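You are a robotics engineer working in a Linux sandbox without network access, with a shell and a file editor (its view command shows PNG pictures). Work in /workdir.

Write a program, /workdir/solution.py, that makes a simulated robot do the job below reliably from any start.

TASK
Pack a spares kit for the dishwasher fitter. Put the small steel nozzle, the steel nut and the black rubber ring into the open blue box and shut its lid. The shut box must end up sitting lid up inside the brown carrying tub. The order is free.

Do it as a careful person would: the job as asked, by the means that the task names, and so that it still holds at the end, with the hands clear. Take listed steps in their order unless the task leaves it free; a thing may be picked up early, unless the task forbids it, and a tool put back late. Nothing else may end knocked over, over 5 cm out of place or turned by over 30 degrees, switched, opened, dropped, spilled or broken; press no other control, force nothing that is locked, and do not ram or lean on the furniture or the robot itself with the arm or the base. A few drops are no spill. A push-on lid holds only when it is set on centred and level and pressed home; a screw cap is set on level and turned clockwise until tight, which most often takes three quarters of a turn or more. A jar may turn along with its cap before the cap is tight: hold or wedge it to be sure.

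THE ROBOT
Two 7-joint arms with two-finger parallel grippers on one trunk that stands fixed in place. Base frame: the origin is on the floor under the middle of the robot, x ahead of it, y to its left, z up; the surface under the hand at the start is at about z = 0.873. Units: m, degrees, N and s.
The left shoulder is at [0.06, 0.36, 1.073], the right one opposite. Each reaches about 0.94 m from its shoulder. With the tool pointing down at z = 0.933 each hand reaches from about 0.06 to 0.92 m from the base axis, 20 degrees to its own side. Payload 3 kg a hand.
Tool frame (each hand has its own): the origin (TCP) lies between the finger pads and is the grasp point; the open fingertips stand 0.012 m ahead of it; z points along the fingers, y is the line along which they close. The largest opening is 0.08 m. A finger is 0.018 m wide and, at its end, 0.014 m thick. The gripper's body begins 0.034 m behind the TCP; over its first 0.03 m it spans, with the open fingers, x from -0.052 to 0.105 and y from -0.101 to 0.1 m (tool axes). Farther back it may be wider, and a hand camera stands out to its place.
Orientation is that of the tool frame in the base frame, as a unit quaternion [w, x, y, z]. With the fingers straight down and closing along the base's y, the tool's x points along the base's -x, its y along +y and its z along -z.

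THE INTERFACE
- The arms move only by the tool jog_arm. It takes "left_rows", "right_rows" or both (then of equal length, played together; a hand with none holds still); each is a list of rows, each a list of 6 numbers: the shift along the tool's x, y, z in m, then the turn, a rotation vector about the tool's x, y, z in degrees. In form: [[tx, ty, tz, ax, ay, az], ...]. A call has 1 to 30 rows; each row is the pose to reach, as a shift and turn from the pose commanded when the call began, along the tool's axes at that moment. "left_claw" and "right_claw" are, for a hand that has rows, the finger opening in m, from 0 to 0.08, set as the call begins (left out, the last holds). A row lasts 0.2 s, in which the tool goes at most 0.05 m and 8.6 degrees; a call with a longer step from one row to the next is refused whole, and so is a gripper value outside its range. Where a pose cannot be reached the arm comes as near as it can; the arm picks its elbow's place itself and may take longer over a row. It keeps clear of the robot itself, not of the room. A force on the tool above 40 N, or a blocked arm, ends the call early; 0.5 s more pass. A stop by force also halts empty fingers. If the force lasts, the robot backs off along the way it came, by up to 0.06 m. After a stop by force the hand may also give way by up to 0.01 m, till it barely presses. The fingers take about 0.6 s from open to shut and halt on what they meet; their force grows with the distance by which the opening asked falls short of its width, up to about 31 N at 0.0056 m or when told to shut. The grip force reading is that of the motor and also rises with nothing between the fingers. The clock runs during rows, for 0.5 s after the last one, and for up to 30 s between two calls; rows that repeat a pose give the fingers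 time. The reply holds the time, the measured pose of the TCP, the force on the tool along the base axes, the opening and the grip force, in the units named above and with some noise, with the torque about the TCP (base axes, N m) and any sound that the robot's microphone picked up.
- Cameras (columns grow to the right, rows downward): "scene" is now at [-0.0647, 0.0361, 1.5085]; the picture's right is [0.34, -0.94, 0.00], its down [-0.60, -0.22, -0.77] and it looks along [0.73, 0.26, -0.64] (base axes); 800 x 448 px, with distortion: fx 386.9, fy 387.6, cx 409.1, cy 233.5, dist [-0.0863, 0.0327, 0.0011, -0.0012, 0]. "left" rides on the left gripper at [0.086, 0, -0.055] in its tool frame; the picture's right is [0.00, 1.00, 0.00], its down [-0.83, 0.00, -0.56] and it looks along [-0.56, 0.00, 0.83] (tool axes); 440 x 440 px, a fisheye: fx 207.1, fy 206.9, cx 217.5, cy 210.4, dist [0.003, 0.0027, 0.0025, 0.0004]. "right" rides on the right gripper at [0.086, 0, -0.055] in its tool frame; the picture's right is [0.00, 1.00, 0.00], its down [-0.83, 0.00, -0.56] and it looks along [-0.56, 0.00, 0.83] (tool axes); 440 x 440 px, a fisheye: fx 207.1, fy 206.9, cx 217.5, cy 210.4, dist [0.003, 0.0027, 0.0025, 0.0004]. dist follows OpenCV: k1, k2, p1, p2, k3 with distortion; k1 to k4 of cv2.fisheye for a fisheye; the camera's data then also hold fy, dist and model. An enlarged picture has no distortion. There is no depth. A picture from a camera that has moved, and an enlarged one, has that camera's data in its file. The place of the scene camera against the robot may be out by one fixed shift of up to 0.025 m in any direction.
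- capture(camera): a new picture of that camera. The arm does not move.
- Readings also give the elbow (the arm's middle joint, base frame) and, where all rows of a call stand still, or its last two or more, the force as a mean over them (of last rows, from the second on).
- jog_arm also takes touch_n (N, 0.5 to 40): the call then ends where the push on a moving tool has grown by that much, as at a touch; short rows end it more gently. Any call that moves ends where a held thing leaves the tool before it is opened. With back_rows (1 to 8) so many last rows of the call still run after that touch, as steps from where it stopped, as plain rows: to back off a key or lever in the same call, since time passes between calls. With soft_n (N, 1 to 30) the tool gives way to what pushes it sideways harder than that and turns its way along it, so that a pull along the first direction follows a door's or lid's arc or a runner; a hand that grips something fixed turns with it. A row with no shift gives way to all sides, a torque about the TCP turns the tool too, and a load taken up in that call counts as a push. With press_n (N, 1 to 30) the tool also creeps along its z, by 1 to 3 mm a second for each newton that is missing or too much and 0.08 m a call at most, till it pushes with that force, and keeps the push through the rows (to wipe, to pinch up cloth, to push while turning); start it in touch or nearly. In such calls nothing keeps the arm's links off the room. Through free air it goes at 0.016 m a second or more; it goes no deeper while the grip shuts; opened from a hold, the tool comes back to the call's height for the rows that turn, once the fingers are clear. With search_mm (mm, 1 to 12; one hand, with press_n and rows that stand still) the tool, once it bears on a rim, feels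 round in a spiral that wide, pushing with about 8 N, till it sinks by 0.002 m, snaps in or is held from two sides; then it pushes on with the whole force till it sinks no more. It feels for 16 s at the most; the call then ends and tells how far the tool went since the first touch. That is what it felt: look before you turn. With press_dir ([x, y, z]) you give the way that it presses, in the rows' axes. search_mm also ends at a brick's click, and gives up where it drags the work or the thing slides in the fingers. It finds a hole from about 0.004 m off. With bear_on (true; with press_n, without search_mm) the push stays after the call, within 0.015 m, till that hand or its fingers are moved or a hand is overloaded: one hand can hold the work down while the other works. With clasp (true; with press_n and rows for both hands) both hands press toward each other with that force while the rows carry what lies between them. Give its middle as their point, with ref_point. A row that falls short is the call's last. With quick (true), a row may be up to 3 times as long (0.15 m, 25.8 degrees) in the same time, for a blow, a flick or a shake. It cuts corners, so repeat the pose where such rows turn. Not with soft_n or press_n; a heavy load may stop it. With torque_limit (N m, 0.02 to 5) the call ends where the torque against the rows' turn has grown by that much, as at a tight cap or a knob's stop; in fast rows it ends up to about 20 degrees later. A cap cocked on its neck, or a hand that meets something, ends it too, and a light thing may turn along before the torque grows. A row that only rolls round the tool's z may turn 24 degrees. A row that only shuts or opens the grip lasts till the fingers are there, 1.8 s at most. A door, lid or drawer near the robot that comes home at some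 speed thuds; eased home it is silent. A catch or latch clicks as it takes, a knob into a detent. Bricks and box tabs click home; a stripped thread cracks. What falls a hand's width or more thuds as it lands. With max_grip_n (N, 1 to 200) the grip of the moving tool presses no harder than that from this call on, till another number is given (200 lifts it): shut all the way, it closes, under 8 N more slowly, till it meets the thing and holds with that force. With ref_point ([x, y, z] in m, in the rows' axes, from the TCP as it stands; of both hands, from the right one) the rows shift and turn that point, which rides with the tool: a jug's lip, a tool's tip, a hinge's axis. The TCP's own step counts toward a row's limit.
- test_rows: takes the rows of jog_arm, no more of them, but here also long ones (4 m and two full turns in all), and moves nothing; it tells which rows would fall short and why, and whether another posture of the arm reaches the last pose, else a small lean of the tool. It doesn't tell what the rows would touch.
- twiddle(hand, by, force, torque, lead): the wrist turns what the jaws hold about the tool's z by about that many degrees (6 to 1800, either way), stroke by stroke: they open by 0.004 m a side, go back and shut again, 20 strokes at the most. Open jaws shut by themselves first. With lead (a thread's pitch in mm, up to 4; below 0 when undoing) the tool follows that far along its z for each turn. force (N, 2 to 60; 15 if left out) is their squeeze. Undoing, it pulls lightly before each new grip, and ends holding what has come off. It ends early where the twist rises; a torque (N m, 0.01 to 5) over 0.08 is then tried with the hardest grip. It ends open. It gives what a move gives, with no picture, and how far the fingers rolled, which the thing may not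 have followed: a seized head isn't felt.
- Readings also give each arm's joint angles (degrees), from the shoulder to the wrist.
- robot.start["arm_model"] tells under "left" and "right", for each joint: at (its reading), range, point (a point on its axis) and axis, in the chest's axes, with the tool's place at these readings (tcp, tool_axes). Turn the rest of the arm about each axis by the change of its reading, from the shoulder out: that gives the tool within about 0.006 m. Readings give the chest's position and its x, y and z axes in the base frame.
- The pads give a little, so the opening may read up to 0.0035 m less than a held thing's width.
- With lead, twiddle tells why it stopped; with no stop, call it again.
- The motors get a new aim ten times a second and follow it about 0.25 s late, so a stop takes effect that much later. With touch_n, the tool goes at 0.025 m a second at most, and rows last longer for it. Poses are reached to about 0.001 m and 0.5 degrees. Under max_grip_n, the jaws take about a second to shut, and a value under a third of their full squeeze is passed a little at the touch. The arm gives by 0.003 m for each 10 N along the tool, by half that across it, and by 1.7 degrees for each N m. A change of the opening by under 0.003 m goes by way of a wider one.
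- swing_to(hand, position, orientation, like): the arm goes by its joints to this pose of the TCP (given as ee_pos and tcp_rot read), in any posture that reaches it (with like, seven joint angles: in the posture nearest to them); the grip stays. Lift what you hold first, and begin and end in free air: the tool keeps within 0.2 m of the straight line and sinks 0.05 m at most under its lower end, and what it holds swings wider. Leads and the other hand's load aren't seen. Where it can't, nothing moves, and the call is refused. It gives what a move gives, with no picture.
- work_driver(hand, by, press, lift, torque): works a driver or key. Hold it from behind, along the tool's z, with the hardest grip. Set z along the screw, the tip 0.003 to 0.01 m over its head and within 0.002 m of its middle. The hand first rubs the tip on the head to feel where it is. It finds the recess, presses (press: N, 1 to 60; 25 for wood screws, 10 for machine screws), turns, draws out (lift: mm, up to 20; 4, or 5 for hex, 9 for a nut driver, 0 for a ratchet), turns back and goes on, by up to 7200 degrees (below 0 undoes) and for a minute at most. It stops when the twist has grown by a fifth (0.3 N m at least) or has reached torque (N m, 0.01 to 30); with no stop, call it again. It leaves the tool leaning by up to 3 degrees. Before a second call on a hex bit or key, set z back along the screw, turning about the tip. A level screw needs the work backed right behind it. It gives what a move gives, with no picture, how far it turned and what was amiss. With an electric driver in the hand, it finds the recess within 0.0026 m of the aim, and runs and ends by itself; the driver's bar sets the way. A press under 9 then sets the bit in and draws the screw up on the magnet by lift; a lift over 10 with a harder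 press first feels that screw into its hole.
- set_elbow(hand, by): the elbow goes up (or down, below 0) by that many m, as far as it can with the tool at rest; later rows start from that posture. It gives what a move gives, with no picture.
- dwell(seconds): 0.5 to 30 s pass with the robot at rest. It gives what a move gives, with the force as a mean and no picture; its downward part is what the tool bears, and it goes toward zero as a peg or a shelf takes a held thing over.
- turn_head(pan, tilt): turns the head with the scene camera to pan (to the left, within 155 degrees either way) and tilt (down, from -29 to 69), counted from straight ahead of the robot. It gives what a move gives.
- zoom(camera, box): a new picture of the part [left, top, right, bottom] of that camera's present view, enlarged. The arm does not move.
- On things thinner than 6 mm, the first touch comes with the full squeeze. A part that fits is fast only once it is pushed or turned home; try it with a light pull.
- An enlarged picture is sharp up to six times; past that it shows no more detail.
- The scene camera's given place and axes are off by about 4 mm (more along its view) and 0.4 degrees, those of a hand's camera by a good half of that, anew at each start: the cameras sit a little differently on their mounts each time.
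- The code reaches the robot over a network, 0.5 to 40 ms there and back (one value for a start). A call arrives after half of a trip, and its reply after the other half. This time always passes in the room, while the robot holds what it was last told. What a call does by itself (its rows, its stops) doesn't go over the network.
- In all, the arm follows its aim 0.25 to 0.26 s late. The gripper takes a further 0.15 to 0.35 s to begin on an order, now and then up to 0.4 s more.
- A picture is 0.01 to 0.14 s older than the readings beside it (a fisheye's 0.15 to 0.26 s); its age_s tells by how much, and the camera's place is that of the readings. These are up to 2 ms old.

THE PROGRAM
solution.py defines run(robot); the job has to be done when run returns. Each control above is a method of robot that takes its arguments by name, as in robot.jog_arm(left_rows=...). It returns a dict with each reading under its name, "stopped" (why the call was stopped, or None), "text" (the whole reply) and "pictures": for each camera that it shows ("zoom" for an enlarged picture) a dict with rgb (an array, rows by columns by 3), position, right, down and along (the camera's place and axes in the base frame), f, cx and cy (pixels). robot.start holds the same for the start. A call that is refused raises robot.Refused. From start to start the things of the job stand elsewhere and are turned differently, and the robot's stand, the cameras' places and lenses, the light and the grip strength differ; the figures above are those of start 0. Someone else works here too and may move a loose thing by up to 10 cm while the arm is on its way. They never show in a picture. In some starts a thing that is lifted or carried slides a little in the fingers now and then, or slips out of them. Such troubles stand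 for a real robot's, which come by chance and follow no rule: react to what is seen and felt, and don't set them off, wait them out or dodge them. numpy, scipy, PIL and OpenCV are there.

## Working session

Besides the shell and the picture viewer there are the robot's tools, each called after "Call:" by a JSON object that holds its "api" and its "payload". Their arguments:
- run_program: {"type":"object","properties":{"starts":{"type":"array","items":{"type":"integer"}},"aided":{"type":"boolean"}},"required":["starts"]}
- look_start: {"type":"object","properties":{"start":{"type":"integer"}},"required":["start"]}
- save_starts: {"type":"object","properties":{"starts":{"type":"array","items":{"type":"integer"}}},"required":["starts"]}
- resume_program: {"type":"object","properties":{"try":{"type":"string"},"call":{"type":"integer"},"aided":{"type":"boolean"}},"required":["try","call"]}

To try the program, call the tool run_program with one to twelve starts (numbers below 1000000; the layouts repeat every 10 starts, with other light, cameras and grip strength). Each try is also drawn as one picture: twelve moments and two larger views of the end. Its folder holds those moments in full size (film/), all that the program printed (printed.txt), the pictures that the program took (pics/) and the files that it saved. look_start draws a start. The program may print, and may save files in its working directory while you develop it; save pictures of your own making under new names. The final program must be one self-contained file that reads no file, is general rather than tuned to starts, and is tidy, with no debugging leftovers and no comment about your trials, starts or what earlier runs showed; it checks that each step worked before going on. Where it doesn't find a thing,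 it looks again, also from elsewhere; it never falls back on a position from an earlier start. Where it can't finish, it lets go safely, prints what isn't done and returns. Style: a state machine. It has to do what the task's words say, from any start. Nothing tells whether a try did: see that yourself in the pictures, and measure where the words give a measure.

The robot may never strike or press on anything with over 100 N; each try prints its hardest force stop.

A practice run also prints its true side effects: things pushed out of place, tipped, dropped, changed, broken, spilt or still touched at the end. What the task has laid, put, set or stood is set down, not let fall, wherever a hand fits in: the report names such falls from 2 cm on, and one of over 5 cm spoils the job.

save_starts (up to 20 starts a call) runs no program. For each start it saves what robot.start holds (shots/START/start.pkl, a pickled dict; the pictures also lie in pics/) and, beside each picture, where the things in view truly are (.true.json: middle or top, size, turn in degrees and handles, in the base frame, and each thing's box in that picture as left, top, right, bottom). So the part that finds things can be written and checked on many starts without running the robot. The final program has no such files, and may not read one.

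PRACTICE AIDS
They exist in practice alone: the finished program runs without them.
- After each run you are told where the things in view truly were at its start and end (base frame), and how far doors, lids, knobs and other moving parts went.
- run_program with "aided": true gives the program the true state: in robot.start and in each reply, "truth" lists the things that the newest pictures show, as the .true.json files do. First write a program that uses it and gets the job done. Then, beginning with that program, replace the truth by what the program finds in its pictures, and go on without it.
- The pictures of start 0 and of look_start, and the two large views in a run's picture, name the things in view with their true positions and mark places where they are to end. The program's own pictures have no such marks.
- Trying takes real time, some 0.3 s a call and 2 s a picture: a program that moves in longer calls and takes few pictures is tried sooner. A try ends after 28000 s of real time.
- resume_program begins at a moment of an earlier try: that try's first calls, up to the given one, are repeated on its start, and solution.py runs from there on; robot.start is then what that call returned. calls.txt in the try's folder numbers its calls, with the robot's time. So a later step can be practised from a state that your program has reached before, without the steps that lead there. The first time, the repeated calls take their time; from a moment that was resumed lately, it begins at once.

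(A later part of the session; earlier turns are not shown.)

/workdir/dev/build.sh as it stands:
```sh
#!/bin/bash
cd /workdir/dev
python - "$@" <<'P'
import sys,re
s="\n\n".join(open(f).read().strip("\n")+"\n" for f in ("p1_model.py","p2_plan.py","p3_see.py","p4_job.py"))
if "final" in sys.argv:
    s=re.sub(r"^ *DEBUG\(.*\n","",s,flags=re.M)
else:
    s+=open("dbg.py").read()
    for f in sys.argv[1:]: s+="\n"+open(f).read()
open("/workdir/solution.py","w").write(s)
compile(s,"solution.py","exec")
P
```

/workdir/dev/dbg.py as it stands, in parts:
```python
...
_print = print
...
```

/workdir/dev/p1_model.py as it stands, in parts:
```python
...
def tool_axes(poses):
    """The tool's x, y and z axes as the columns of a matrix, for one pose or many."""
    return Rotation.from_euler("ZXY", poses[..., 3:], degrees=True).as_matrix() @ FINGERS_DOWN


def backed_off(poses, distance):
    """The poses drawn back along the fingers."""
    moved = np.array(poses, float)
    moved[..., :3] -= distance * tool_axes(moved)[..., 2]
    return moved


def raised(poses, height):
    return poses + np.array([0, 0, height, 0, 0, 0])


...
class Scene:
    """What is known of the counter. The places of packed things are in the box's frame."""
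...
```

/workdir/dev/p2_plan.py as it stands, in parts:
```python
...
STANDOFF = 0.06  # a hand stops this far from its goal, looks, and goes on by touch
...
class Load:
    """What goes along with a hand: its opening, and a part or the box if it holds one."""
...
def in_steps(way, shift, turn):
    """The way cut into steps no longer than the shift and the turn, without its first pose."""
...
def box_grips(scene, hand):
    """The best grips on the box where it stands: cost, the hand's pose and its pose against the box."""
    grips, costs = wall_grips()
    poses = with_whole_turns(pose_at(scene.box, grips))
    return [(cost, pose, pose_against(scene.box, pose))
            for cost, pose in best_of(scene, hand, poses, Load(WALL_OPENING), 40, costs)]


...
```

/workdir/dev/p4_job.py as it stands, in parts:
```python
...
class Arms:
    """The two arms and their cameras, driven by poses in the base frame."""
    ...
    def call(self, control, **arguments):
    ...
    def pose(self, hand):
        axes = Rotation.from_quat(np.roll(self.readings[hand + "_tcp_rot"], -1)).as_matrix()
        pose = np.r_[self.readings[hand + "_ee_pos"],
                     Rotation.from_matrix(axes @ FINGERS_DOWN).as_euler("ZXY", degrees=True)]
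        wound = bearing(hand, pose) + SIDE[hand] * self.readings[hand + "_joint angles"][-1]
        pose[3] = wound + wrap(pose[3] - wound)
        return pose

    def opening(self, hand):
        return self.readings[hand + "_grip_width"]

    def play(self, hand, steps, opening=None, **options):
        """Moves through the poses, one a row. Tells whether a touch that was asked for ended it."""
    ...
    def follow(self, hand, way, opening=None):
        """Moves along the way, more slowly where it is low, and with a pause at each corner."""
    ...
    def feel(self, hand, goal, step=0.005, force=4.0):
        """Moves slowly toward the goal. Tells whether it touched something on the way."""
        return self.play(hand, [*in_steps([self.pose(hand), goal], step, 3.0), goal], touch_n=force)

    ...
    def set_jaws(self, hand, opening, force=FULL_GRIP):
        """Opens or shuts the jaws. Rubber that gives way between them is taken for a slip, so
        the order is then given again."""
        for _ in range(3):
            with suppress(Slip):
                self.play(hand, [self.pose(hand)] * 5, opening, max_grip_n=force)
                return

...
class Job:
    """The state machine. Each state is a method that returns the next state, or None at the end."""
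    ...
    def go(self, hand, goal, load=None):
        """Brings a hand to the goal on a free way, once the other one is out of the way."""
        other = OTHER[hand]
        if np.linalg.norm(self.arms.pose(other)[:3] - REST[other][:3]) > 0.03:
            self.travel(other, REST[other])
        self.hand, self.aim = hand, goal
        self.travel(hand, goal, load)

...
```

```bash
cd /workdir; for f in dev/e[1-5].py dev/x1.py dev/x2.py; do echo "== $f"; grep -n -i "ring\|seal\|claw\|grip" $f | head -14 | cut -c1-200; done; for r in runs/00[2-9]* runs/01[1-6]*; do echo "== $r"; head -c 700 $r/printed.txt | cut -c1-160 | head -8; done
```

```text
== dev/e1.py
10:    b.go('right',[([0.5,-0.05,1.25],down(-90))],claw=0.0)
12:    b.go('right',[([0.5,-0.05,1.25],down(0))],claw=0.04)
16:    b.go('right',[([0.7,-0.05,1.15],down(20))],claw=0.08)
18:    b.go('right',[([0.7,-0.25,1.1],down(110))],claw=0.08)
20:    b.go('right',[([0.55,-0.35,1.2],down(0))],claw=0.08)
== dev/e2.py
16:        b.go(h,[(p+[0,0,0.2],R)],claw=0.035)
19:        b.go(h,[(p,R)],claw=0.0,hold=4)
28:        b.go(h,[(p,R)],claw=0.035,hold=3)
39:    b.go(h,[([0.6,-0.1,1.2],down(yaw+90)),(p+[0,0,0.08],R),(p,R)],claw=0.0)
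== dev/e3.py
15:    for name,w,dy in [('wash arm nut',0.05,0.05),('rinse nozzle',0.04,-0.05),('drain seal',0.07,0)]:
19:        go(h,[(p+[0,0,0.2],R),(p+[0,0,0.03],R)],claw=w)
24:        go(h,[(p,R)],claw=0.0,hold=4,max_grip_n=5 if 'seal' in name else 200)
35:        go(h,[(q,R)],claw=w,hold=3,max_grip_n=200)
45:        go(h,[(p+[0,0,0.2],R)],claw=0.03,say=False)
47:        go(h,[(p,R)],claw=0.0,hold=4)
55:        go(h,[(p,R)],claw=0.03,hold=3)
63:    go(h,[(p+[0,0,0.08],R),(p,R)],claw=0.0)
== dev/e4.py
15:        go(h,[(p+[0,0,dz],down(0))],hold=2,claw=0.05); zoom_at(b,h,p,50)
20:    go(h,[([0.4,-0.25,1.05],down(90))],claw=0.0)
== dev/e5.py
12:            s=a.play(h,[a.pose(h)]*4,w if i==0 else None,**({'max_grip_n':f} if i==0 else {}))
13:            out.append(f"{a.state[h+'_grip_width']*1000:.1f}/{a.state[h+'_finger_force']}/{a.state['t']-t:.1f}s"+(' STOP '+s[-70:] if s else ''))
14:            if abs(a.state[h+'_grip_width']-w)<0.0012 or (i and w<0.05 and abs(last-a.state[h+'_grip_width'])<0.0006): break
15:            last=a.state[h+'_grip_width']
22:            c=a.T['drain seal']['centre']; y0=a.T['drain seal']['yaw']
28:                a.follow(h,[raised(take,0.06)]); f1=(a.state[h+'_grip_width'],a.state[h+'_finger_force'])
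31:                a.call('capture',camera=h); z=a.T['drain seal']
37:            if a.state[h+'_grip_width']<0.05: break
== dev/x1.py
== dev/x2.py
1:NAMES = {'nut': 'wash arm nut', 'nozzle': 'rinse nozzle', 'ring': 'drain seal'}
12:        grips = sorted([(c, h, p) for h in SIDE for c, p in part_grips(j.scene, h, part)], key=lambda g: g[0])
13:        if not grips: _print(kind, 'no grip'); continue
14:        _, hand, take = grips[0]
17:        j.grip(); w = a.opening(hand)
20:            goal[3] = bearing(hand, goal) + rng.uniform(-40, 40)
39:        grips = sorted([(cc, h, p) for h in SIDE for cc, p in part_grips(j.scene, h, part)], key=lambda g: g[0])
40:        if grips:
41:            j.go(grips[0][1], backed_off(grips[0][2], STANDOFF), Load(part_opening(part)))
== runs/002_start1
== runs/003_start2
[{'name': 'rinse nozzle', 'centre': [0.47, 0.05, 0.885], 'size': [0.022, 0.022, 0.024], 'yaw': -171.0, 'tilt': 0, 'foot_top_z': [0.873, 0.897]}, {'name': 'lunch
== runs/004_start2
2 3.6 left [0.35, 0.5, 1.2497] F [0.6, 0.1, 0.1] T [0.03, 0.04, -0.05] w 0.0799 0.1 q [-3.1, -43.5, -14.6, 129.8, -9.7, 92.7, -14.4]  
3 4.8 right [0.4997, -0.0493, 1.2504] F [-0.6, -0.9, 0.4] T [0.0, -0.03, -0.03] w 0.0799 0.1 q [22.4, -3.5, 12.4, 96.2, 0.6, 87.4, 34.8]  
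6 7.9 right [0.4995, -0.0507, 1.2507] F [-0.7, -0.1, -0.1] T [0.03, 0.0, 0.0] w 0.0799 0.0 q [24.1, -3.9, 10.5, 96.7, 1.0, 86.9, -55.9]  
9 11.1 right [0.5007, -0.0501, 1.2492] F [-0.3, -0.2, -0.3] T [-0.01, 0.0, 0.01] w 0.0799 0.1 q [21.4, -3.8, 13.1, 96.7, 0.9, 86.8, 35.1]  
10 16.3 right [0.5001, -0.0498, 1.2498] F [-0.3, -0.1, -0.1] T [0.01, 0.0, -0.02] w 0.0001 16.5 q [-69.7, -47.7, 68.4, 92.6, 44.7, 104.1, 93.1]  
13
== runs/005_start2
2 3.6 right [0.4, -0.4503, 1.2513] F [-0.2, 0.0, -0.6] T [-0.02, 0.04, 0.02] w 0.0799 0.1 q [6.8, -38.0, -14.8, 126.2, -8.8, 90.8, -5.1]  
   BOX [0.718, -0.005, 0.894] -68.0 0 [0.873, 0.916] lid 105.0 [0.784, 0.022, 0.917] [[0.823, 0.038, 1.054]]
front
4 6.2 left [0.655, -0.0298, 1.1031] F [-0.6, 0.5, 0.3] T [0.0, -0.01, -0.01] w 0.0352 0.2 q [21.4, 31.5, 16.9, 70.4, -8.8, 79.6, -30.5]  
5 8.9 left [0.6558, -0.0306, 0.9005] F [0.1, 0.6, -0.3] T [-0.02, -0.01, -0.01] w 0.0352 0.1 q [21.5, 40.4, 14.9, 86.2, -11.9, 54.8, -28.1]  
6 11.4 left [0.6559, -0.0305, 0.9006] F [-0.4, 0.1, -1.0] T [-0.03, 0.01, 0.02] w 0.0352 0.1 q [21.4, 40.4, 14.9, 86.3, -11.9, 54.8, -28.1]  
7 12.9 left [0.6551, -0.
== runs/006_start9
2 3.6 left [0.4013, 0.4008, 1.2478] F [-0.4, -0.7, -0.4] T [0.04, 0.0, -0.02] w 0.0802 0.1 q [17.4, -40.0, -16.2, 127.7, -10.2, 91.1, 4.5]  
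   BOX [0.668, -0.237, 0.894] -145.0 0 [0.873, 0.916] lid 105.0 [0.709, -0.295, 0.917] [[0.734, -0.33, 1.054]]
5 9.3 right [0.4718, -0.1833, 0.916] F [-0.6, -0.3, 1.0] T [-0.01, -0.01, 0.01] w 0.0501 0.1 q [3.9, -1.8, 19.4, 146.9, 1.0, 34.8, 22.5]  
6 12.5 right [0.4752, -0.1864, 0.8853] F [-1.7, 0.0, -0.3] T [0.02, -0.01, 0.03] w 0.0501 0.1 q [3.6, 3.2, 18.8, 147.1, -2.1, 29.9, 24.2] stopped in row 12 (rig
== runs/007_start9
2 3.6 left [0.4006, 0.4004, 1.2479] F [-0.6, -0.5, -0.4] T [0.03, -0.01, -0.02] w 0.0802 0.1 q [17.3, -40.1, -16.1, 127.8, -10.1, 91.1, 4.5]  
   BOX [0.668, -0.237, 0.894] -145.0 0 [0.873, 0.916] lid 105.0 [0.709, -0.295, 0.917] [[0.734, -0.33, 1.054]]
4 6.7 right [0.4718, -0.1831, 0.9159] F [-0.1, 0.1, -0.2] T [-0.03, 0.04, 0.03] w 0.0501 0.1 q [3.9, -1.7, 19.4, 146.8, 1.0, 34.9, 22.5]  
5 9.3 right [0.472, -0.1833, 0.9162] F [-0.6, -0.3, 1.0] T [-0.01, -0.01, 0.01] w 0.0501 0.1 q [3.9, -1.8, 19.4, 146.8, 1.0, 34.8, 22.5]  
6 12.4 right [0.4751, -0.1862, 0.8853] F [-1.7, 0.1, -0.3] T [-0.01, -0.02, 0.02] w 0.0501 0.1 q [3.6, 3.2, 18.8, 147.1, -2.1, 29.9, 24.2] stopped in row 12 (ri
== runs/008_start9
2 3.6 left [0.401, 0.4009, 1.2486] F [-0.6, -0.6, -0.3] T [0.03, -0.01, -0.02] w 0.0802 0.1 q [17.3, -40.0, -16.2, 127.6, -10.1, 91.2, 4.5]  
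   BOX [0.668, -0.237, 0.894] -145.0 0 [0.873, 0.916] lid 105.0 [0.709, -0.295, 0.917] [[0.734, -0.33, 1.054]]
4 6.7 right [0.4718, -0.1834, 0.9159] F [0.3, -0.7, -0.1] T [0.0, 0.01, -0.01] w 0.0498 0.1 q [3.9, -1.8, 19.4, 146.9, 1.0, 34.9, 22.4]  
5 9.3 right [0.472, -0.1835, 0.9162] F [0.4, 0.5, -0.4] T [0.01, -0.01, 0.01] w 0.0498 0.0 q [3.9, -1.8, 19.4, 146.9, 1.0, 34.8, 22.4]  
6 10.4 right [0.4753, -0.1863, 0.8916] F [0.5, 0.7, -0.1] T [-0.06, 0.01, -0.04] w 0.0498 0.0 q [3.6, 2.2, 18.9, 147.0, -1.4, 31.0, 23.7]  
7 12.8 right [0.4742, -0.1859, 0
== runs/009_start9
1 1.6 left [0.4201, 0.1496, 1.2805] F [0.1, 0.3, -0.2] T [0.0, 0.02, 0.03] w 0.0802 0.2 q [27.5, -24.0, 2.1, 112.5, 0.9, 91.5, 29.5]  
2 2.7 right [0.4204, -0.3002, 1.2804] F [-0.9, 0.2, 0.0] T [-0.03, 0.0, -0.01] w 0.0799 0.0 q [0.4, -33.0, 6.1, 119.4, 3.3, 93.4, 5.8]  
9 5.3 left [0.3495, 0.4798, 1.2492] F [1.1, -0.1, -0.1] T [0.03, 0.0, -0.01] w 0.0802 0.0 q [16.8, -49.1, -23.6, 130.2, -17.5, 96.1, -1.2]  
10 7.9 right [0.4718, -0.1849, 1.0005] F [0.1, 0.8, 0.0] T [0.03, 0.04, 0.01] w 0.0501 0.0 q [4.1, -12.3, 18.8, 143.0, 5.3, 48.8, 19.0]  
13 9.3 right [0.4736, -0.1842, 0.9511] F [0.0, 1.1, -0.6] T [0.0, 0.03, 0.01] w 0.0501 0.0 q [3.7, -6.4, 19.5, 145.4, 3.3, 40.7, 20.6]  
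17 14.1 righ
== runs/011_start1
1 44.5 right [0.7475, -0.4169, 0.8872] F [-0.3, -0.5, 0.5] w 0.0558 0.1 q [4, 37, -11, 94, 8, 50, -40]  {'left_mean force': '[-0.05, -0.24, -0.04]', 'right_mean
2 45.6 right [0.7475, -0.4169, 0.8872] F [-0.1, 0.2, -0.3] w 0.052 0.0 q [4, 37, -11, 94, 8, 50, -40]  {'left_mean force': '[-0.06, 0.09, -0.17]', 'right_mean f
3 47.2 right [0.7475, -0.4169, 0.8872] F [0.0, -1.1, -0.3] w 0.0489 0.0 q [4, 37, -11, 94, 8, 50, -40]  {'left_mean force': '[-0.21, -0.03, 0.09]', 'right_mean 
5 48.9 right [0.7475, -0.4169, 0.8872] F [-0.4, 0.0, -1.0] w 0.0459 0.1 q [4, 37, -11, 94, 8, 50, -40]  {'left_mean force': 
== runs/012_start1
0 0.04 19 None (0.0403, 0.8) (0.0402, 0.2) (0.0402, 0.8) ([0.0, -0.001, -0.01], 1) 0.06 
1 0.037 56 None (0.0375, 0.9) (0.0374, 0.1) (0.0374, 0.2) ([0.068, 0.078, -0.07], 0) 0.0602 
2 0.034 13 None (0.034, 2.3) (0.034, 0.0) (0.034, 0.1) ([0.069, 0.078, -0.07], 0) 0.0598 
3 0.04 32 None (0.0401, 0.9) (0.0401, 0.5) (0.0401, 0.6) ([0.002, 0.0, -0.009], 0) 0.0597 
4 0.037 51 None (0.0377, 0.0) (0.0377, 0.6) (0.0377, 0.2) ([0.0, -0.002, -0.01], 0) 0.0604 
5 0.034 3 None (0.033, 2.0) (0.0342, 0.1) (0.0342, 0.1) ([0.0, -0.002, -0.07], 0) 0.06 
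6 0.04 5 None (0.0404, 0.4) (0.0404, 0.4) (0.0404, 0.0) ([0.001, 0.001, -0.01], 0) 0.0602 
7 0.037 34 None (0.0364, 1.9) (0.0374, 0.1) (0.0374, 0.1) ([0.003,
== runs/013_start1
0 0.043 30 0.8854 None (0.0434, 0.8, 0.4) 0.0 0.1 ([0.047, -0.074, -0.07], 180) 0.0603 
1 0.041 13 0.8852 None (0.0409, 0.6, 0.32) 0.7 0.7 ([0.0, 0.0, -0.009], 180) 0.0594 
2 0.039 39 0.8855 None (0.0388, 1.1, 0.27) 1.1 0.6 ([-0.001, 0.0, -0.009], 180) 0.0592 
3 0.037 21 0.8855 None (0.0377, 1.1, 0.05) 1.5 1.5 ([0.001, 0.0, -0.008], 180) 0.0589 
4 0.043 0 0.8853 None (0.0425, 0.1, 0.04) 0.0 0.0 ([0.001, 0.001, -0.07], 180) 0.0606 
5 0.041 23 0.8853 None (0.056, 0.0, -0.09) 0.1 0.0 ([-0.004, -0.003, -0.07], 180) 0.0594 
6 0.039 21 0.8854 None (0.0388, 1.4, 0.06) 1.0 0.9 ([0.006, 0.001, -0.008], 180) 0.0429 
7 0.037 3 0.8854 None (0.0372, 0.6, 0.44) 0.6 0.8 ([0.004, 0.002, -0.009], 180) 0.0599
== runs/014_start1
0 0.037 0 23 0.8853 (0, None) (0.0378, 1.7, 0.33) 0.9 1.7 (np.float64(-0.009), 0) (0, None) 0.0605 
1 0.035 0 30 0.8853 (0, None) (0.0345, 3.6, 0.16) 0.0 0.0 (np.float64(-0.07), 0) (0, None) 0.0602 
2 0.033 0 60 0.8857 (0, None) (0.0319, 0.3, 0.47) 0.1 0.1 (np.float64(-0.07), 0) (0, None) 0.0604 
3 0.037 0 50 0.8853 (0, None) (0.0373, 0.4, 0.15) 1.0 1.0 (np.float64(-0.009), 0) (0, None) 0.0604 
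4 0.035 0 39 0.8854 (0, None) (0.0345, 2.0, 0.2) 0.1 0.1 (np.float64(-0.07), 0) (0, None) 0.0596 
5 0.033 0 21 0.8854 (0, None) (0.0338, 3.0, 1.09) 3.0 2.4 (np.float64(-0.009), 0) (0, None) 0.0598 
6 0.037 0 57 0.8855 (0, None) (0.0373, 0.7, 0.32) 0.9 0.9 (np.float64(-0.009), 0) (0, None) 0.0599 
7 0.
== runs/015_start1
0 0.037 1.5 22 36.0/1.8/5.2s STOP e held thing left the tool; the commanded pose is now the measured one | (0.0376, 0.0) 0.1 False | 61.9/0.1/1.7s 
1 0.037 3 54 37.1/0.5/5.0s | (0.0371, 1.0) 0.5 True | 61.8/0.0/1.7s 
2 0.0 1 18 36.0/1.8/3.3s 36.0/1.8/1.3s | (0.036, 1.3) 2.0 True | 62.1/0.0/1.7s 
3 0.0 2 34 36.0/2.4/3.1s 36.0/1.8/1.3s | (0.036, 1.9) 1.6 True | 62.5/0.0/1.7s 
4 0.037 1.5 14 40.4/1.1/4.2s 35.1/2.1/1.0s STOP e held thing left the tool; the commanded pose is now the measured one 35.3/1.8/1.9s | (0.0375, 0.1) 0.0 False |
5 0.037 3 40 36.6/1.3/3.8s | (0.0368, 1.5) 1.8 True | 61.9/0.0/1.8s 
6 0.0 1 54 34.7/1.2/3.4s 34.7/1.0/1.3s | (0.0347, 1.7) 1.6 True | 61.7/0.1/1.8
== runs/016_start1
0 0 36 38.4/1.2/5.6s 38.4/0.8/1.3s | (0.0383, 1.4) 1.0 True | 62.1/0.0/1.7s 
1 0 35 39.4/1.3/3.2s 39.4/1.3/1.3s | (0.0394, 1.4) 1.3 True | 62.1/0.1/1.8s 
2 0 33 38.7/0.6/3.0s 38.7/0.8/1.3s | (0.0387, 1.1) 1.0 True | 61.6/0.1/1.7s 
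3 0 14 36.0/1.6/3.4s 36.0/1.6/1.3s | (0.036, 1.5) 1.9 True | 61.8/0.1/1.9s 
4 0 58 35.6/0.4/3.5s 35.6/0.6/1.3s | (0.0356, 1.0) 0.8 True | 61.5/0.1/1.5s 
5 0 4 34.5/1.6/6.1s 34.6/1.4/1.3s | (0.0346, 1.4) 1.4 True | 62.1/0.0/1.7s 
6 0 30 39.4/0.9/3.3s 39.4/1.0/1.3s | (0.0394, 1.4) 1.2 True | 62.1/0.0/1.7s 
7 0 55 35.6/0.6/3.5s 35.6/1.1/1.4s | (0.0357, 1.4) 0.7 True | 61.8/0.2/1.7s head: cannot open 'runs/002_start1/printed.txt' for reading: No such file or directory
```

```bash
cd /workdir/dev; cat > x4.py <<'P'
def _ring(a,h):
    r=a.call('capture',camera=h); t=[t for t in r.get('truth',[]) if t['name']=='drain seal']
    if not t: return None
    return np.array(t[0]['centre']),t[0]['tilt']
def _say(a,h,tag):
    c=_ring(a,h); p=a.pose(h)
    _print(len(_LOG)-1,tag,'w',a.opening(h),a.readings[h+'_finger_force'],'z',round(p[2],4),'ring',None if c is None else ((c[0]-p[:3])@tool_axes(p)).round(3),c and c[1],c and c[0][2])
    return c
def _run(robot):
    a=Arms(robot); h='right'; p=a.pose(h); _say(a,h,'start')
    p[4:]=0; low=np.r_[p[:2],0.8915,p[3:]]
    _print(a.feel(h,low,0.001),a.opening(h),a.readings[h+'_finger_force'])
    a.set_jaws(h,0.058); a.follow(h,[raised(low,0.06)]); _say(a,h,'released')
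P
./build.sh x4.py
```

```text
(no output)
```

Call:
{"api": "resume_program", "payload": {"try": "025_start49", "call": 35, "aided": true}}

```text
start 49: the program ran to its end; ended at 77 s after 5 calls; force stops 0; side effects: none; picture: runs/026_start49/film.png
truly, at the start (base frame, m): rinse nozzle middle [0.468, -0.004, 0.885], turned -125.0 degrees; lunch box middle [0.668, -0.237, 0.894], turned -145.0 degrees; wash arm nut middle [0.474, -0.185, 0.881], turned 169.0 degrees; drain seal middle [0.543, -0.45, 0.876], turned -25.0 degrees; clearing tub middle [0.537, 0.293, 0.938], turned -89.0 degrees; lunch box lid middle [0.733, -0.328, 0.983], turned to 105.0 degrees (shut 0.0, open 105.0)
truly, at the end (base frame, m): rinse nozzle middle [0.468, -0.004, 0.885], turned -125.0 degrees; lunch box middle [0.668, -0.237, 0.894], turned -145.0 degrees; wash arm nut middle [0.474, -0.185, 0.881], turned 169.0 degrees; drain seal middle [0.63, -0.254, 0.88], turned -27.0 degrees; clearing tub middle [0.537, 0.293, 0.938], turned -89.0 degrees; lunch box lid middle [0.733, -0.328, 0.983], turned to 105.0 degrees (shut 0.0, open 105.0); levelling foot middle [0.674, -0.471, 0.894], turned -90.0 degrees
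truly, parts that move: lunch box lid turns from 0 (shut) to 105 (open) degrees: 105 at the start, 105 to 105 on the way, 105 at the end
1 start w 0.0287 3.9 z 0.8987 ring [ 0.002 -0.001  0.009] 0 0.89
False 0.0287 3.5
5 released w 0.0576 0.0 z 0.9514 ring [ 0.001 -0.001  0.071] 0 0.88
cpu 0 pics 2
```

```bash
cd /workdir/dev; sed -n '1,8p' x4.py > x_ring.py; cat x_ring.py > x4.py; cat >> x4.py <<'P'
def _run(robot):
    a=Arms(robot); h='right'; p=a.pose(h); _say(a,h,'start')
    p[4:]=0; low=np.r_[p[:2],0.8895,p[3:]]; up=raised(low,0.06)
    def done(tag):
        a.follow(h,[up]); c=_say(a,h,tag); return c is not None and c[0][2]<0.9
    # press on the floor
    a.feel(h,raised(low,0.004)); _print(a.feel(h,raised(low,-0.008),0.001,8),a.pose(h)[2])
    if done('press'): return
    # press and drag along tool x, y
    for ax,s in ((1,-1),(1,1),(0,1),(0,-1)):
        a.feel(h,raised(low,0.004)); a.feel(h,raised(low,-0.008),0.001,4); q=a.pose(h)
        d=np.r_[tool_axes(q)[:,ax]*0.01*s,0,0,0]
        a.play(h,in_steps([q,q+d],0.002,3))
        if done(f'drag {ax} {s}'): return
    for r in (10,-10):
        q=low+[0,0,0,0,r,0]; a.follow(h,[raised(q,0.06)]); a.feel(h,raised(q,0.012)); _print(a.feel(h,raised(q,-0.004),0.001,6),a.pose(h)[2])
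        if done(f'roll {r}'): return
P
./build.sh x4.py
```

```text
(no output)
```

Call:
{"api": "resume_program", "payload": {"try": "025_start49", "call": 39, "aided": true}}

```text
start 49: the program ran to its end; ended at 134 s after 35 calls; force stops 0; side effects: seal is still touched; picture: runs/027_start49/film.png
truly, at the start (base frame, m): rinse nozzle middle [0.468, -0.004, 0.885], turned -125.0 degrees; lunch box middle [0.668, -0.237, 0.894], turned -145.0 degrees; wash arm nut middle [0.474, -0.185, 0.881], turned 169.0 degrees; drain seal middle [0.543, -0.45, 0.876], turned -25.0 degrees; clearing tub middle [0.537, 0.293, 0.938], turned -89.0 degrees; lunch box lid middle [0.733, -0.328, 0.983], turned to 105.0 degrees (shut 0.0, open 105.0)
truly, at the end (base frame, m): rinse nozzle middle [0.468, -0.004, 0.885], turned -125.0 degrees; lunch box middle [0.67, -0.237, 0.894], turned -145.0 degrees; wash arm nut middle [0.474, -0.185, 0.881], turned 169.0 degrees; drain seal middle [0.625, -0.266, 0.94], turned -30.0 degrees; clearing tub middle [0.537, 0.293, 0.938], turned -89.0 degrees; lunch box lid middle [0.735, -0.328, 0.983], turned to 105.0 degrees (shut 0.0, open 105.0); levelling foot middle [0.674, -0.471, 0.894], turned -90.0 degrees
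truly, parts that move: lunch box lid turns from 0 (shut) to 105 (open) degrees: 105 at the start, 105 to 105 on the way, 105 at the end
1 start w 0.0576 0.0 z 0.9498 ring [ 0.001 -0.015  0.009] 0 0.941
True 0.8898
5 press w 0.0576 0.0 z 0.9511 ring [ 0.    -0.015  0.009] 0 0.942
10 drag 1 -1 w 0.0576 0.0 z 0.9491 ring [ 0.001 -0.015  0.009] 1 0.94
15 drag 1 1 w 0.0576 0.1 z 0.9481 ring [ 0.001 -0.015  0.009] 1 0.939
20 drag 0 1 w 0.0576 0.1 z 0.9496 ring [ 0.    -0.015  0.01 ] 1 0.94
25 drag 0 -1 w 0.0576 0.2 z 0.9503 ring [ 0.    -0.014  0.008] 1 0.942
True 0.8963
30 roll 10 w 0.0576 0.0 z 0.9495 ring [-0.    -0.014  0.009] 2 0.94
True 0.8963
35 roll -10 w 0.0577 0.0 z 0.9489 ring [ 0.    -0.014  0.009] 1 0.94
cpu 0 pics 8
```

```bash
cd /workdir/dev; cat x_ring.py > x4.py; cat >> x4.py <<'P'
def _run(robot):
    a=Arms(robot); h='right'; rng=np.random.default_rng(1); yaw0=a.pose(h)[3]
    a.follow(h,[raised(a.pose(h),0.04)]); c=_ring(a,h)
    for i in range(40):
        F=(1,3,1,4)[i%4]
        take=np.r_[c[0][:2]+rng.normal(0,0.0015,2),0.8865,yaw0+rng.uniform(-30,30),0,0]
        a.follow(h,[raised(take,0.04),raised(take,0.004)],0.07)
        a.feel(h,raised(take,-0.005),0.0007,2.5); z=a.pose(h)[2]
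        a.set_jaws(h,0,F); w=(a.opening(h),a.readings[h+'_finger_force'])
        note=''
        try:
            a.follow(h,[raised(take,0.04)]); w1=a.opening(h)
            t=a.feel(h,np.r_[take[:2],z+0.002,take[3:]],0.003)
        except Setback as e: note=str(e)[-70:]; w1=t=None
        w2=a.opening(h)
        a.set_jaws(h,0.058); a.follow(h,[raised(take,0.04)]); c=_ring(a,h)
        _print(len(_LOG)-1,i,F,w,w1,t,w2,note,c)
        if c is None or c[0][2]>0.89: _print('STUCK'); return
P
./build.sh x4.py
```

```text
(no output)
```

Call:
{"api": "resume_program", "payload": {"try": "025_start49", "call": 27, "aided": true}}

```text
start 49: the program ran to its end; ended at 120 s after 33 calls; force stops 0; side effects: seal is still touched; picture: runs/028_start49/film.png
truly, at the start (base frame, m): rinse nozzle middle [0.468, -0.004, 0.885], turned -125.0 degrees; lunch box middle [0.668, -0.237, 0.894], turned -145.0 degrees; wash arm nut middle [0.474, -0.185, 0.881], turned 169.0 degrees; drain seal middle [0.543, -0.45, 0.876], turned -25.0 degrees; clearing tub middle [0.537, 0.293, 0.938], turned -89.0 degrees; lunch box lid middle [0.733, -0.328, 0.983], turned to 105.0 degrees (shut 0.0, open 105.0)
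truly, at the end (base frame, m): rinse nozzle middle [0.468, -0.004, 0.885], turned -125.0 degrees; lunch box middle [0.668, -0.237, 0.894], turned -145.0 degrees; wash arm nut middle [0.474, -0.185, 0.881], turned 169.0 degrees; drain seal middle [0.551, -0.432, 0.917], turned -29.0 degrees; clearing tub middle [0.537, 0.293, 0.938], turned -89.0 degrees; lunch box lid middle [0.733, -0.328, 0.983], turned to 105.0 degrees (shut 0.0, open 105.0); levelling foot middle [0.674, -0.471, 0.894], turned -90.0 degrees
truly, parts that move: lunch box lid turns from 0 (shut) to 105 (open) degrees: 105 at the start, 105 to 105 on the way, 105 at the end
10 0 1 (0.0393, 0.9) 0.0393 False 0.0393  (array([ 0.54 , -0.449,  0.876]), 0)
18 1 3 (0.0283, 6.0) 0.0283 False 0.0283  (array([ 0.542, -0.45 ,  0.876]), 0)
26 2 1 (0.0338, 1.8) 0.0338 False 0.0338  (array([ 0.542, -0.448,  0.876]), 0)
33 3 4 (0.0326, 0.1) None None 0.0315 e held thing left the tool; the commanded pose is now the measured one (array([ 0.551, -0.432,  0.917]), 1)
STUCK
cpu 0 pics 5
```

```bash
cd /workdir/dev; cat x_ring.py > x4.py; cat >> x4.py <<'P'
def _run(robot):
    j=Job(robot); a=j.arms; h=j.hand='right'; _say(a,h,'start')
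    j.scene=Scene(0.338,np.array([0.537,0.293,0.873,-89.]),np.array([0.668,-0.237,0.873,-145.]))
    _,take,_=box_grips(j.scene,h)[0]; _print(take)
    j.go(h,backed_off(take,STANDOFF),Load(0.05))
    for f in (8,16,28):
        t=a.feel(h,backed_off(take,-0.008),0.004,f); _print(f,t,a.pose(h)[2]-take[2],a.readings['right_contact_force']); _say(a,h,'down')
        a.follow(h,[backed_off(take,STANDOFF)]); c=_say(a,h,'up')
        if c is None or c[0][2]<0.92: break
P
./build.sh x4.py
```

```text
(no output)
```

Call:
{"api": "resume_program", "payload": {"try": "025_start49", "call": 39, "aided": true}}

```text
start 49: the program ran to its end; ended at 104 s after 15 calls; force stops 0; side effects: seal is still touched; picture: runs/029_start49/film.png
truly, at the start (base frame, m): rinse nozzle middle [0.468, -0.004, 0.885], turned -125.0 degrees; lunch box middle [0.668, -0.237, 0.894], turned -145.0 degrees; wash arm nut middle [0.474, -0.185, 0.881], turned 169.0 degrees; drain seal middle [0.543, -0.45, 0.876], turned -25.0 degrees; clearing tub middle [0.537, 0.293, 0.938], turned -89.0 degrees; lunch box lid middle [0.733, -0.328, 0.983], turned to 105.0 degrees (shut 0.0, open 105.0)
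truly, at the end (base frame, m): rinse nozzle middle [0.468, -0.004, 0.885], turned -125.0 degrees; lunch box middle [0.671, -0.237, 0.894], turned -145.0 degrees; wash arm nut middle [0.474, -0.185, 0.881], turned 169.0 degrees; drain seal middle [0.632, -0.188, 0.962], turned 36.0 degrees; clearing tub middle [0.537, 0.293, 0.938], turned -89.0 degrees; lunch box lid middle [0.735, -0.329, 0.983], turned to 105.0 degrees (shut 0.0, open 105.0); levelling foot middle [0.674, -0.471, 0.894], turned -90.0 degrees
truly, parts that move: lunch box lid turns from 0 (shut) to 105 (open) degrees: 105 at the start, 105 to 105 on the way, 105 at the end
1 start w 0.0576 0.0 z 0.9498 ring [ 0.001 -0.015  0.009] 0 0.941
[ 0.6303275  -0.18319809  0.903      35.         -8.5         0.        ]
8 True 0.025399999999999978 [1.0, -0.3, 0.8]
5 down w 0.0497 0.0 z 0.9284 ring [ 0.001 -0.01   0.009] 7 0.921
7 up w 0.0497 0.1 z 0.9619 ring [ 0.001 -0.011  0.009] 7 0.955
16 True 0.024399999999999977 [-0.1, 0.9, 0.5]
9 down w 0.0497 0.1 z 0.9274 ring [ 0.001 -0.011  0.008] 5 0.921
11 up w 0.0497 0.1 z 0.9626 ring [ 0.001 -0.01   0.008] 5 0.956
28 True 0.013599999999999945 [-0.3, 0.4, 1.0]
13 down w 0.0497 0.0 z 0.9166 ring [ 0.001 -0.013  0.001] 19 0.917
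15 up w 0.0497 0.1 z 0.9617 ring [ 0.    -0.013  0.002] 19 0.962
cpu 0 pics 7
```

```bash
cd /workdir/dev; sed -i 's/for f in (8,16,28):/for f in (34,34,38):/; s/backed_off(take,-0.008),0.004,f/backed_off(take,-0.012),0.002,f/' x4.py; ./build.sh x4.py
```

```text
(no output)
```

Call:
{"api": "resume_program", "payload": {"try": "025_start49", "call": 39, "aided": true}}

```text
start 49: the program crashed; ended at 99 s after 5 calls; force stops 1, the hardest at 40 N; side effects: seal is still touched; picture: runs/030_start49/film.png
truly, at the start (base frame, m): rinse nozzle middle [0.468, -0.004, 0.885], turned -125.0 degrees; lunch box middle [0.668, -0.237, 0.894], turned -145.0 degrees; wash arm nut middle [0.474, -0.185, 0.881], turned 169.0 degrees; drain seal middle [0.543, -0.45, 0.876], turned -25.0 degrees; clearing tub middle [0.537, 0.293, 0.938], turned -89.0 degrees; lunch box lid middle [0.733, -0.328, 0.983], turned to 105.0 degrees (shut 0.0, open 105.0)
truly, at the end (base frame, m): rinse nozzle middle [0.468, -0.004, 0.885], turned -125.0 degrees; lunch box middle [0.668, -0.235, 0.894], turned -145.0 degrees; wash arm nut middle [0.474, -0.185, 0.881], turned 169.0 degrees; drain seal middle [0.639, -0.199, 0.896], turned 36.0 degrees; clearing tub middle [0.537, 0.293, 0.938], turned -89.0 degrees; lunch box lid middle [0.733, -0.326, 0.983], turned to 105.0 degrees (shut 0.0, open 105.0); levelling foot middle [0.674, -0.471, 0.894], turned -90.0 degrees
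truly, parts that move: lunch box lid turns from 0 (shut) to 105 (open) degrees: 105 at the start, 105 to 105 on the way, 105 at the end
1 start w 0.0576 0.0 z 0.9498 ring [ 0.001 -0.015  0.009] 0 0.941
[ 0.6303275  -0.18319809  0.903      35.         -8.5         0.        ]
cpu 0 pics 1
Traceback (most recent call last):
  File "solution.py", line 1646, in run
    try: _run(robot)
         ~~~~^^^^^^^
  File "solution.py", line 1665, in _run
    t=a.feel(h,backed_off(take,-0.012),0.002,f); _print(f,t,a.pose(h)[2]-take[2],a.readings['right_contact_force']); _say(a,h,'down')
  File "solution.py", line 1125, in feel
    return self.play(hand, [*in_steps([self.pose(hand), goal], step, 3.0), goal], touch_n=force)
           ~~~~~~~~~^^^^^^^^^^^^^^^^^^^^^^^^^^^^^^^^^^^^^^^^^^^^^^^^^^^^^^^^^^^^^^^^^^^^^^^^^^^^
  File "solution.py", line 1109, in play
    raise (Slip if "left the tool" in stopped else Setback)(stopped)
<run_path>.Setback: stopped in row 5 (right hand): the force on the tool passed its limit at 40 N (the readings are from after the stop); the commanded pose is now the measured one
```

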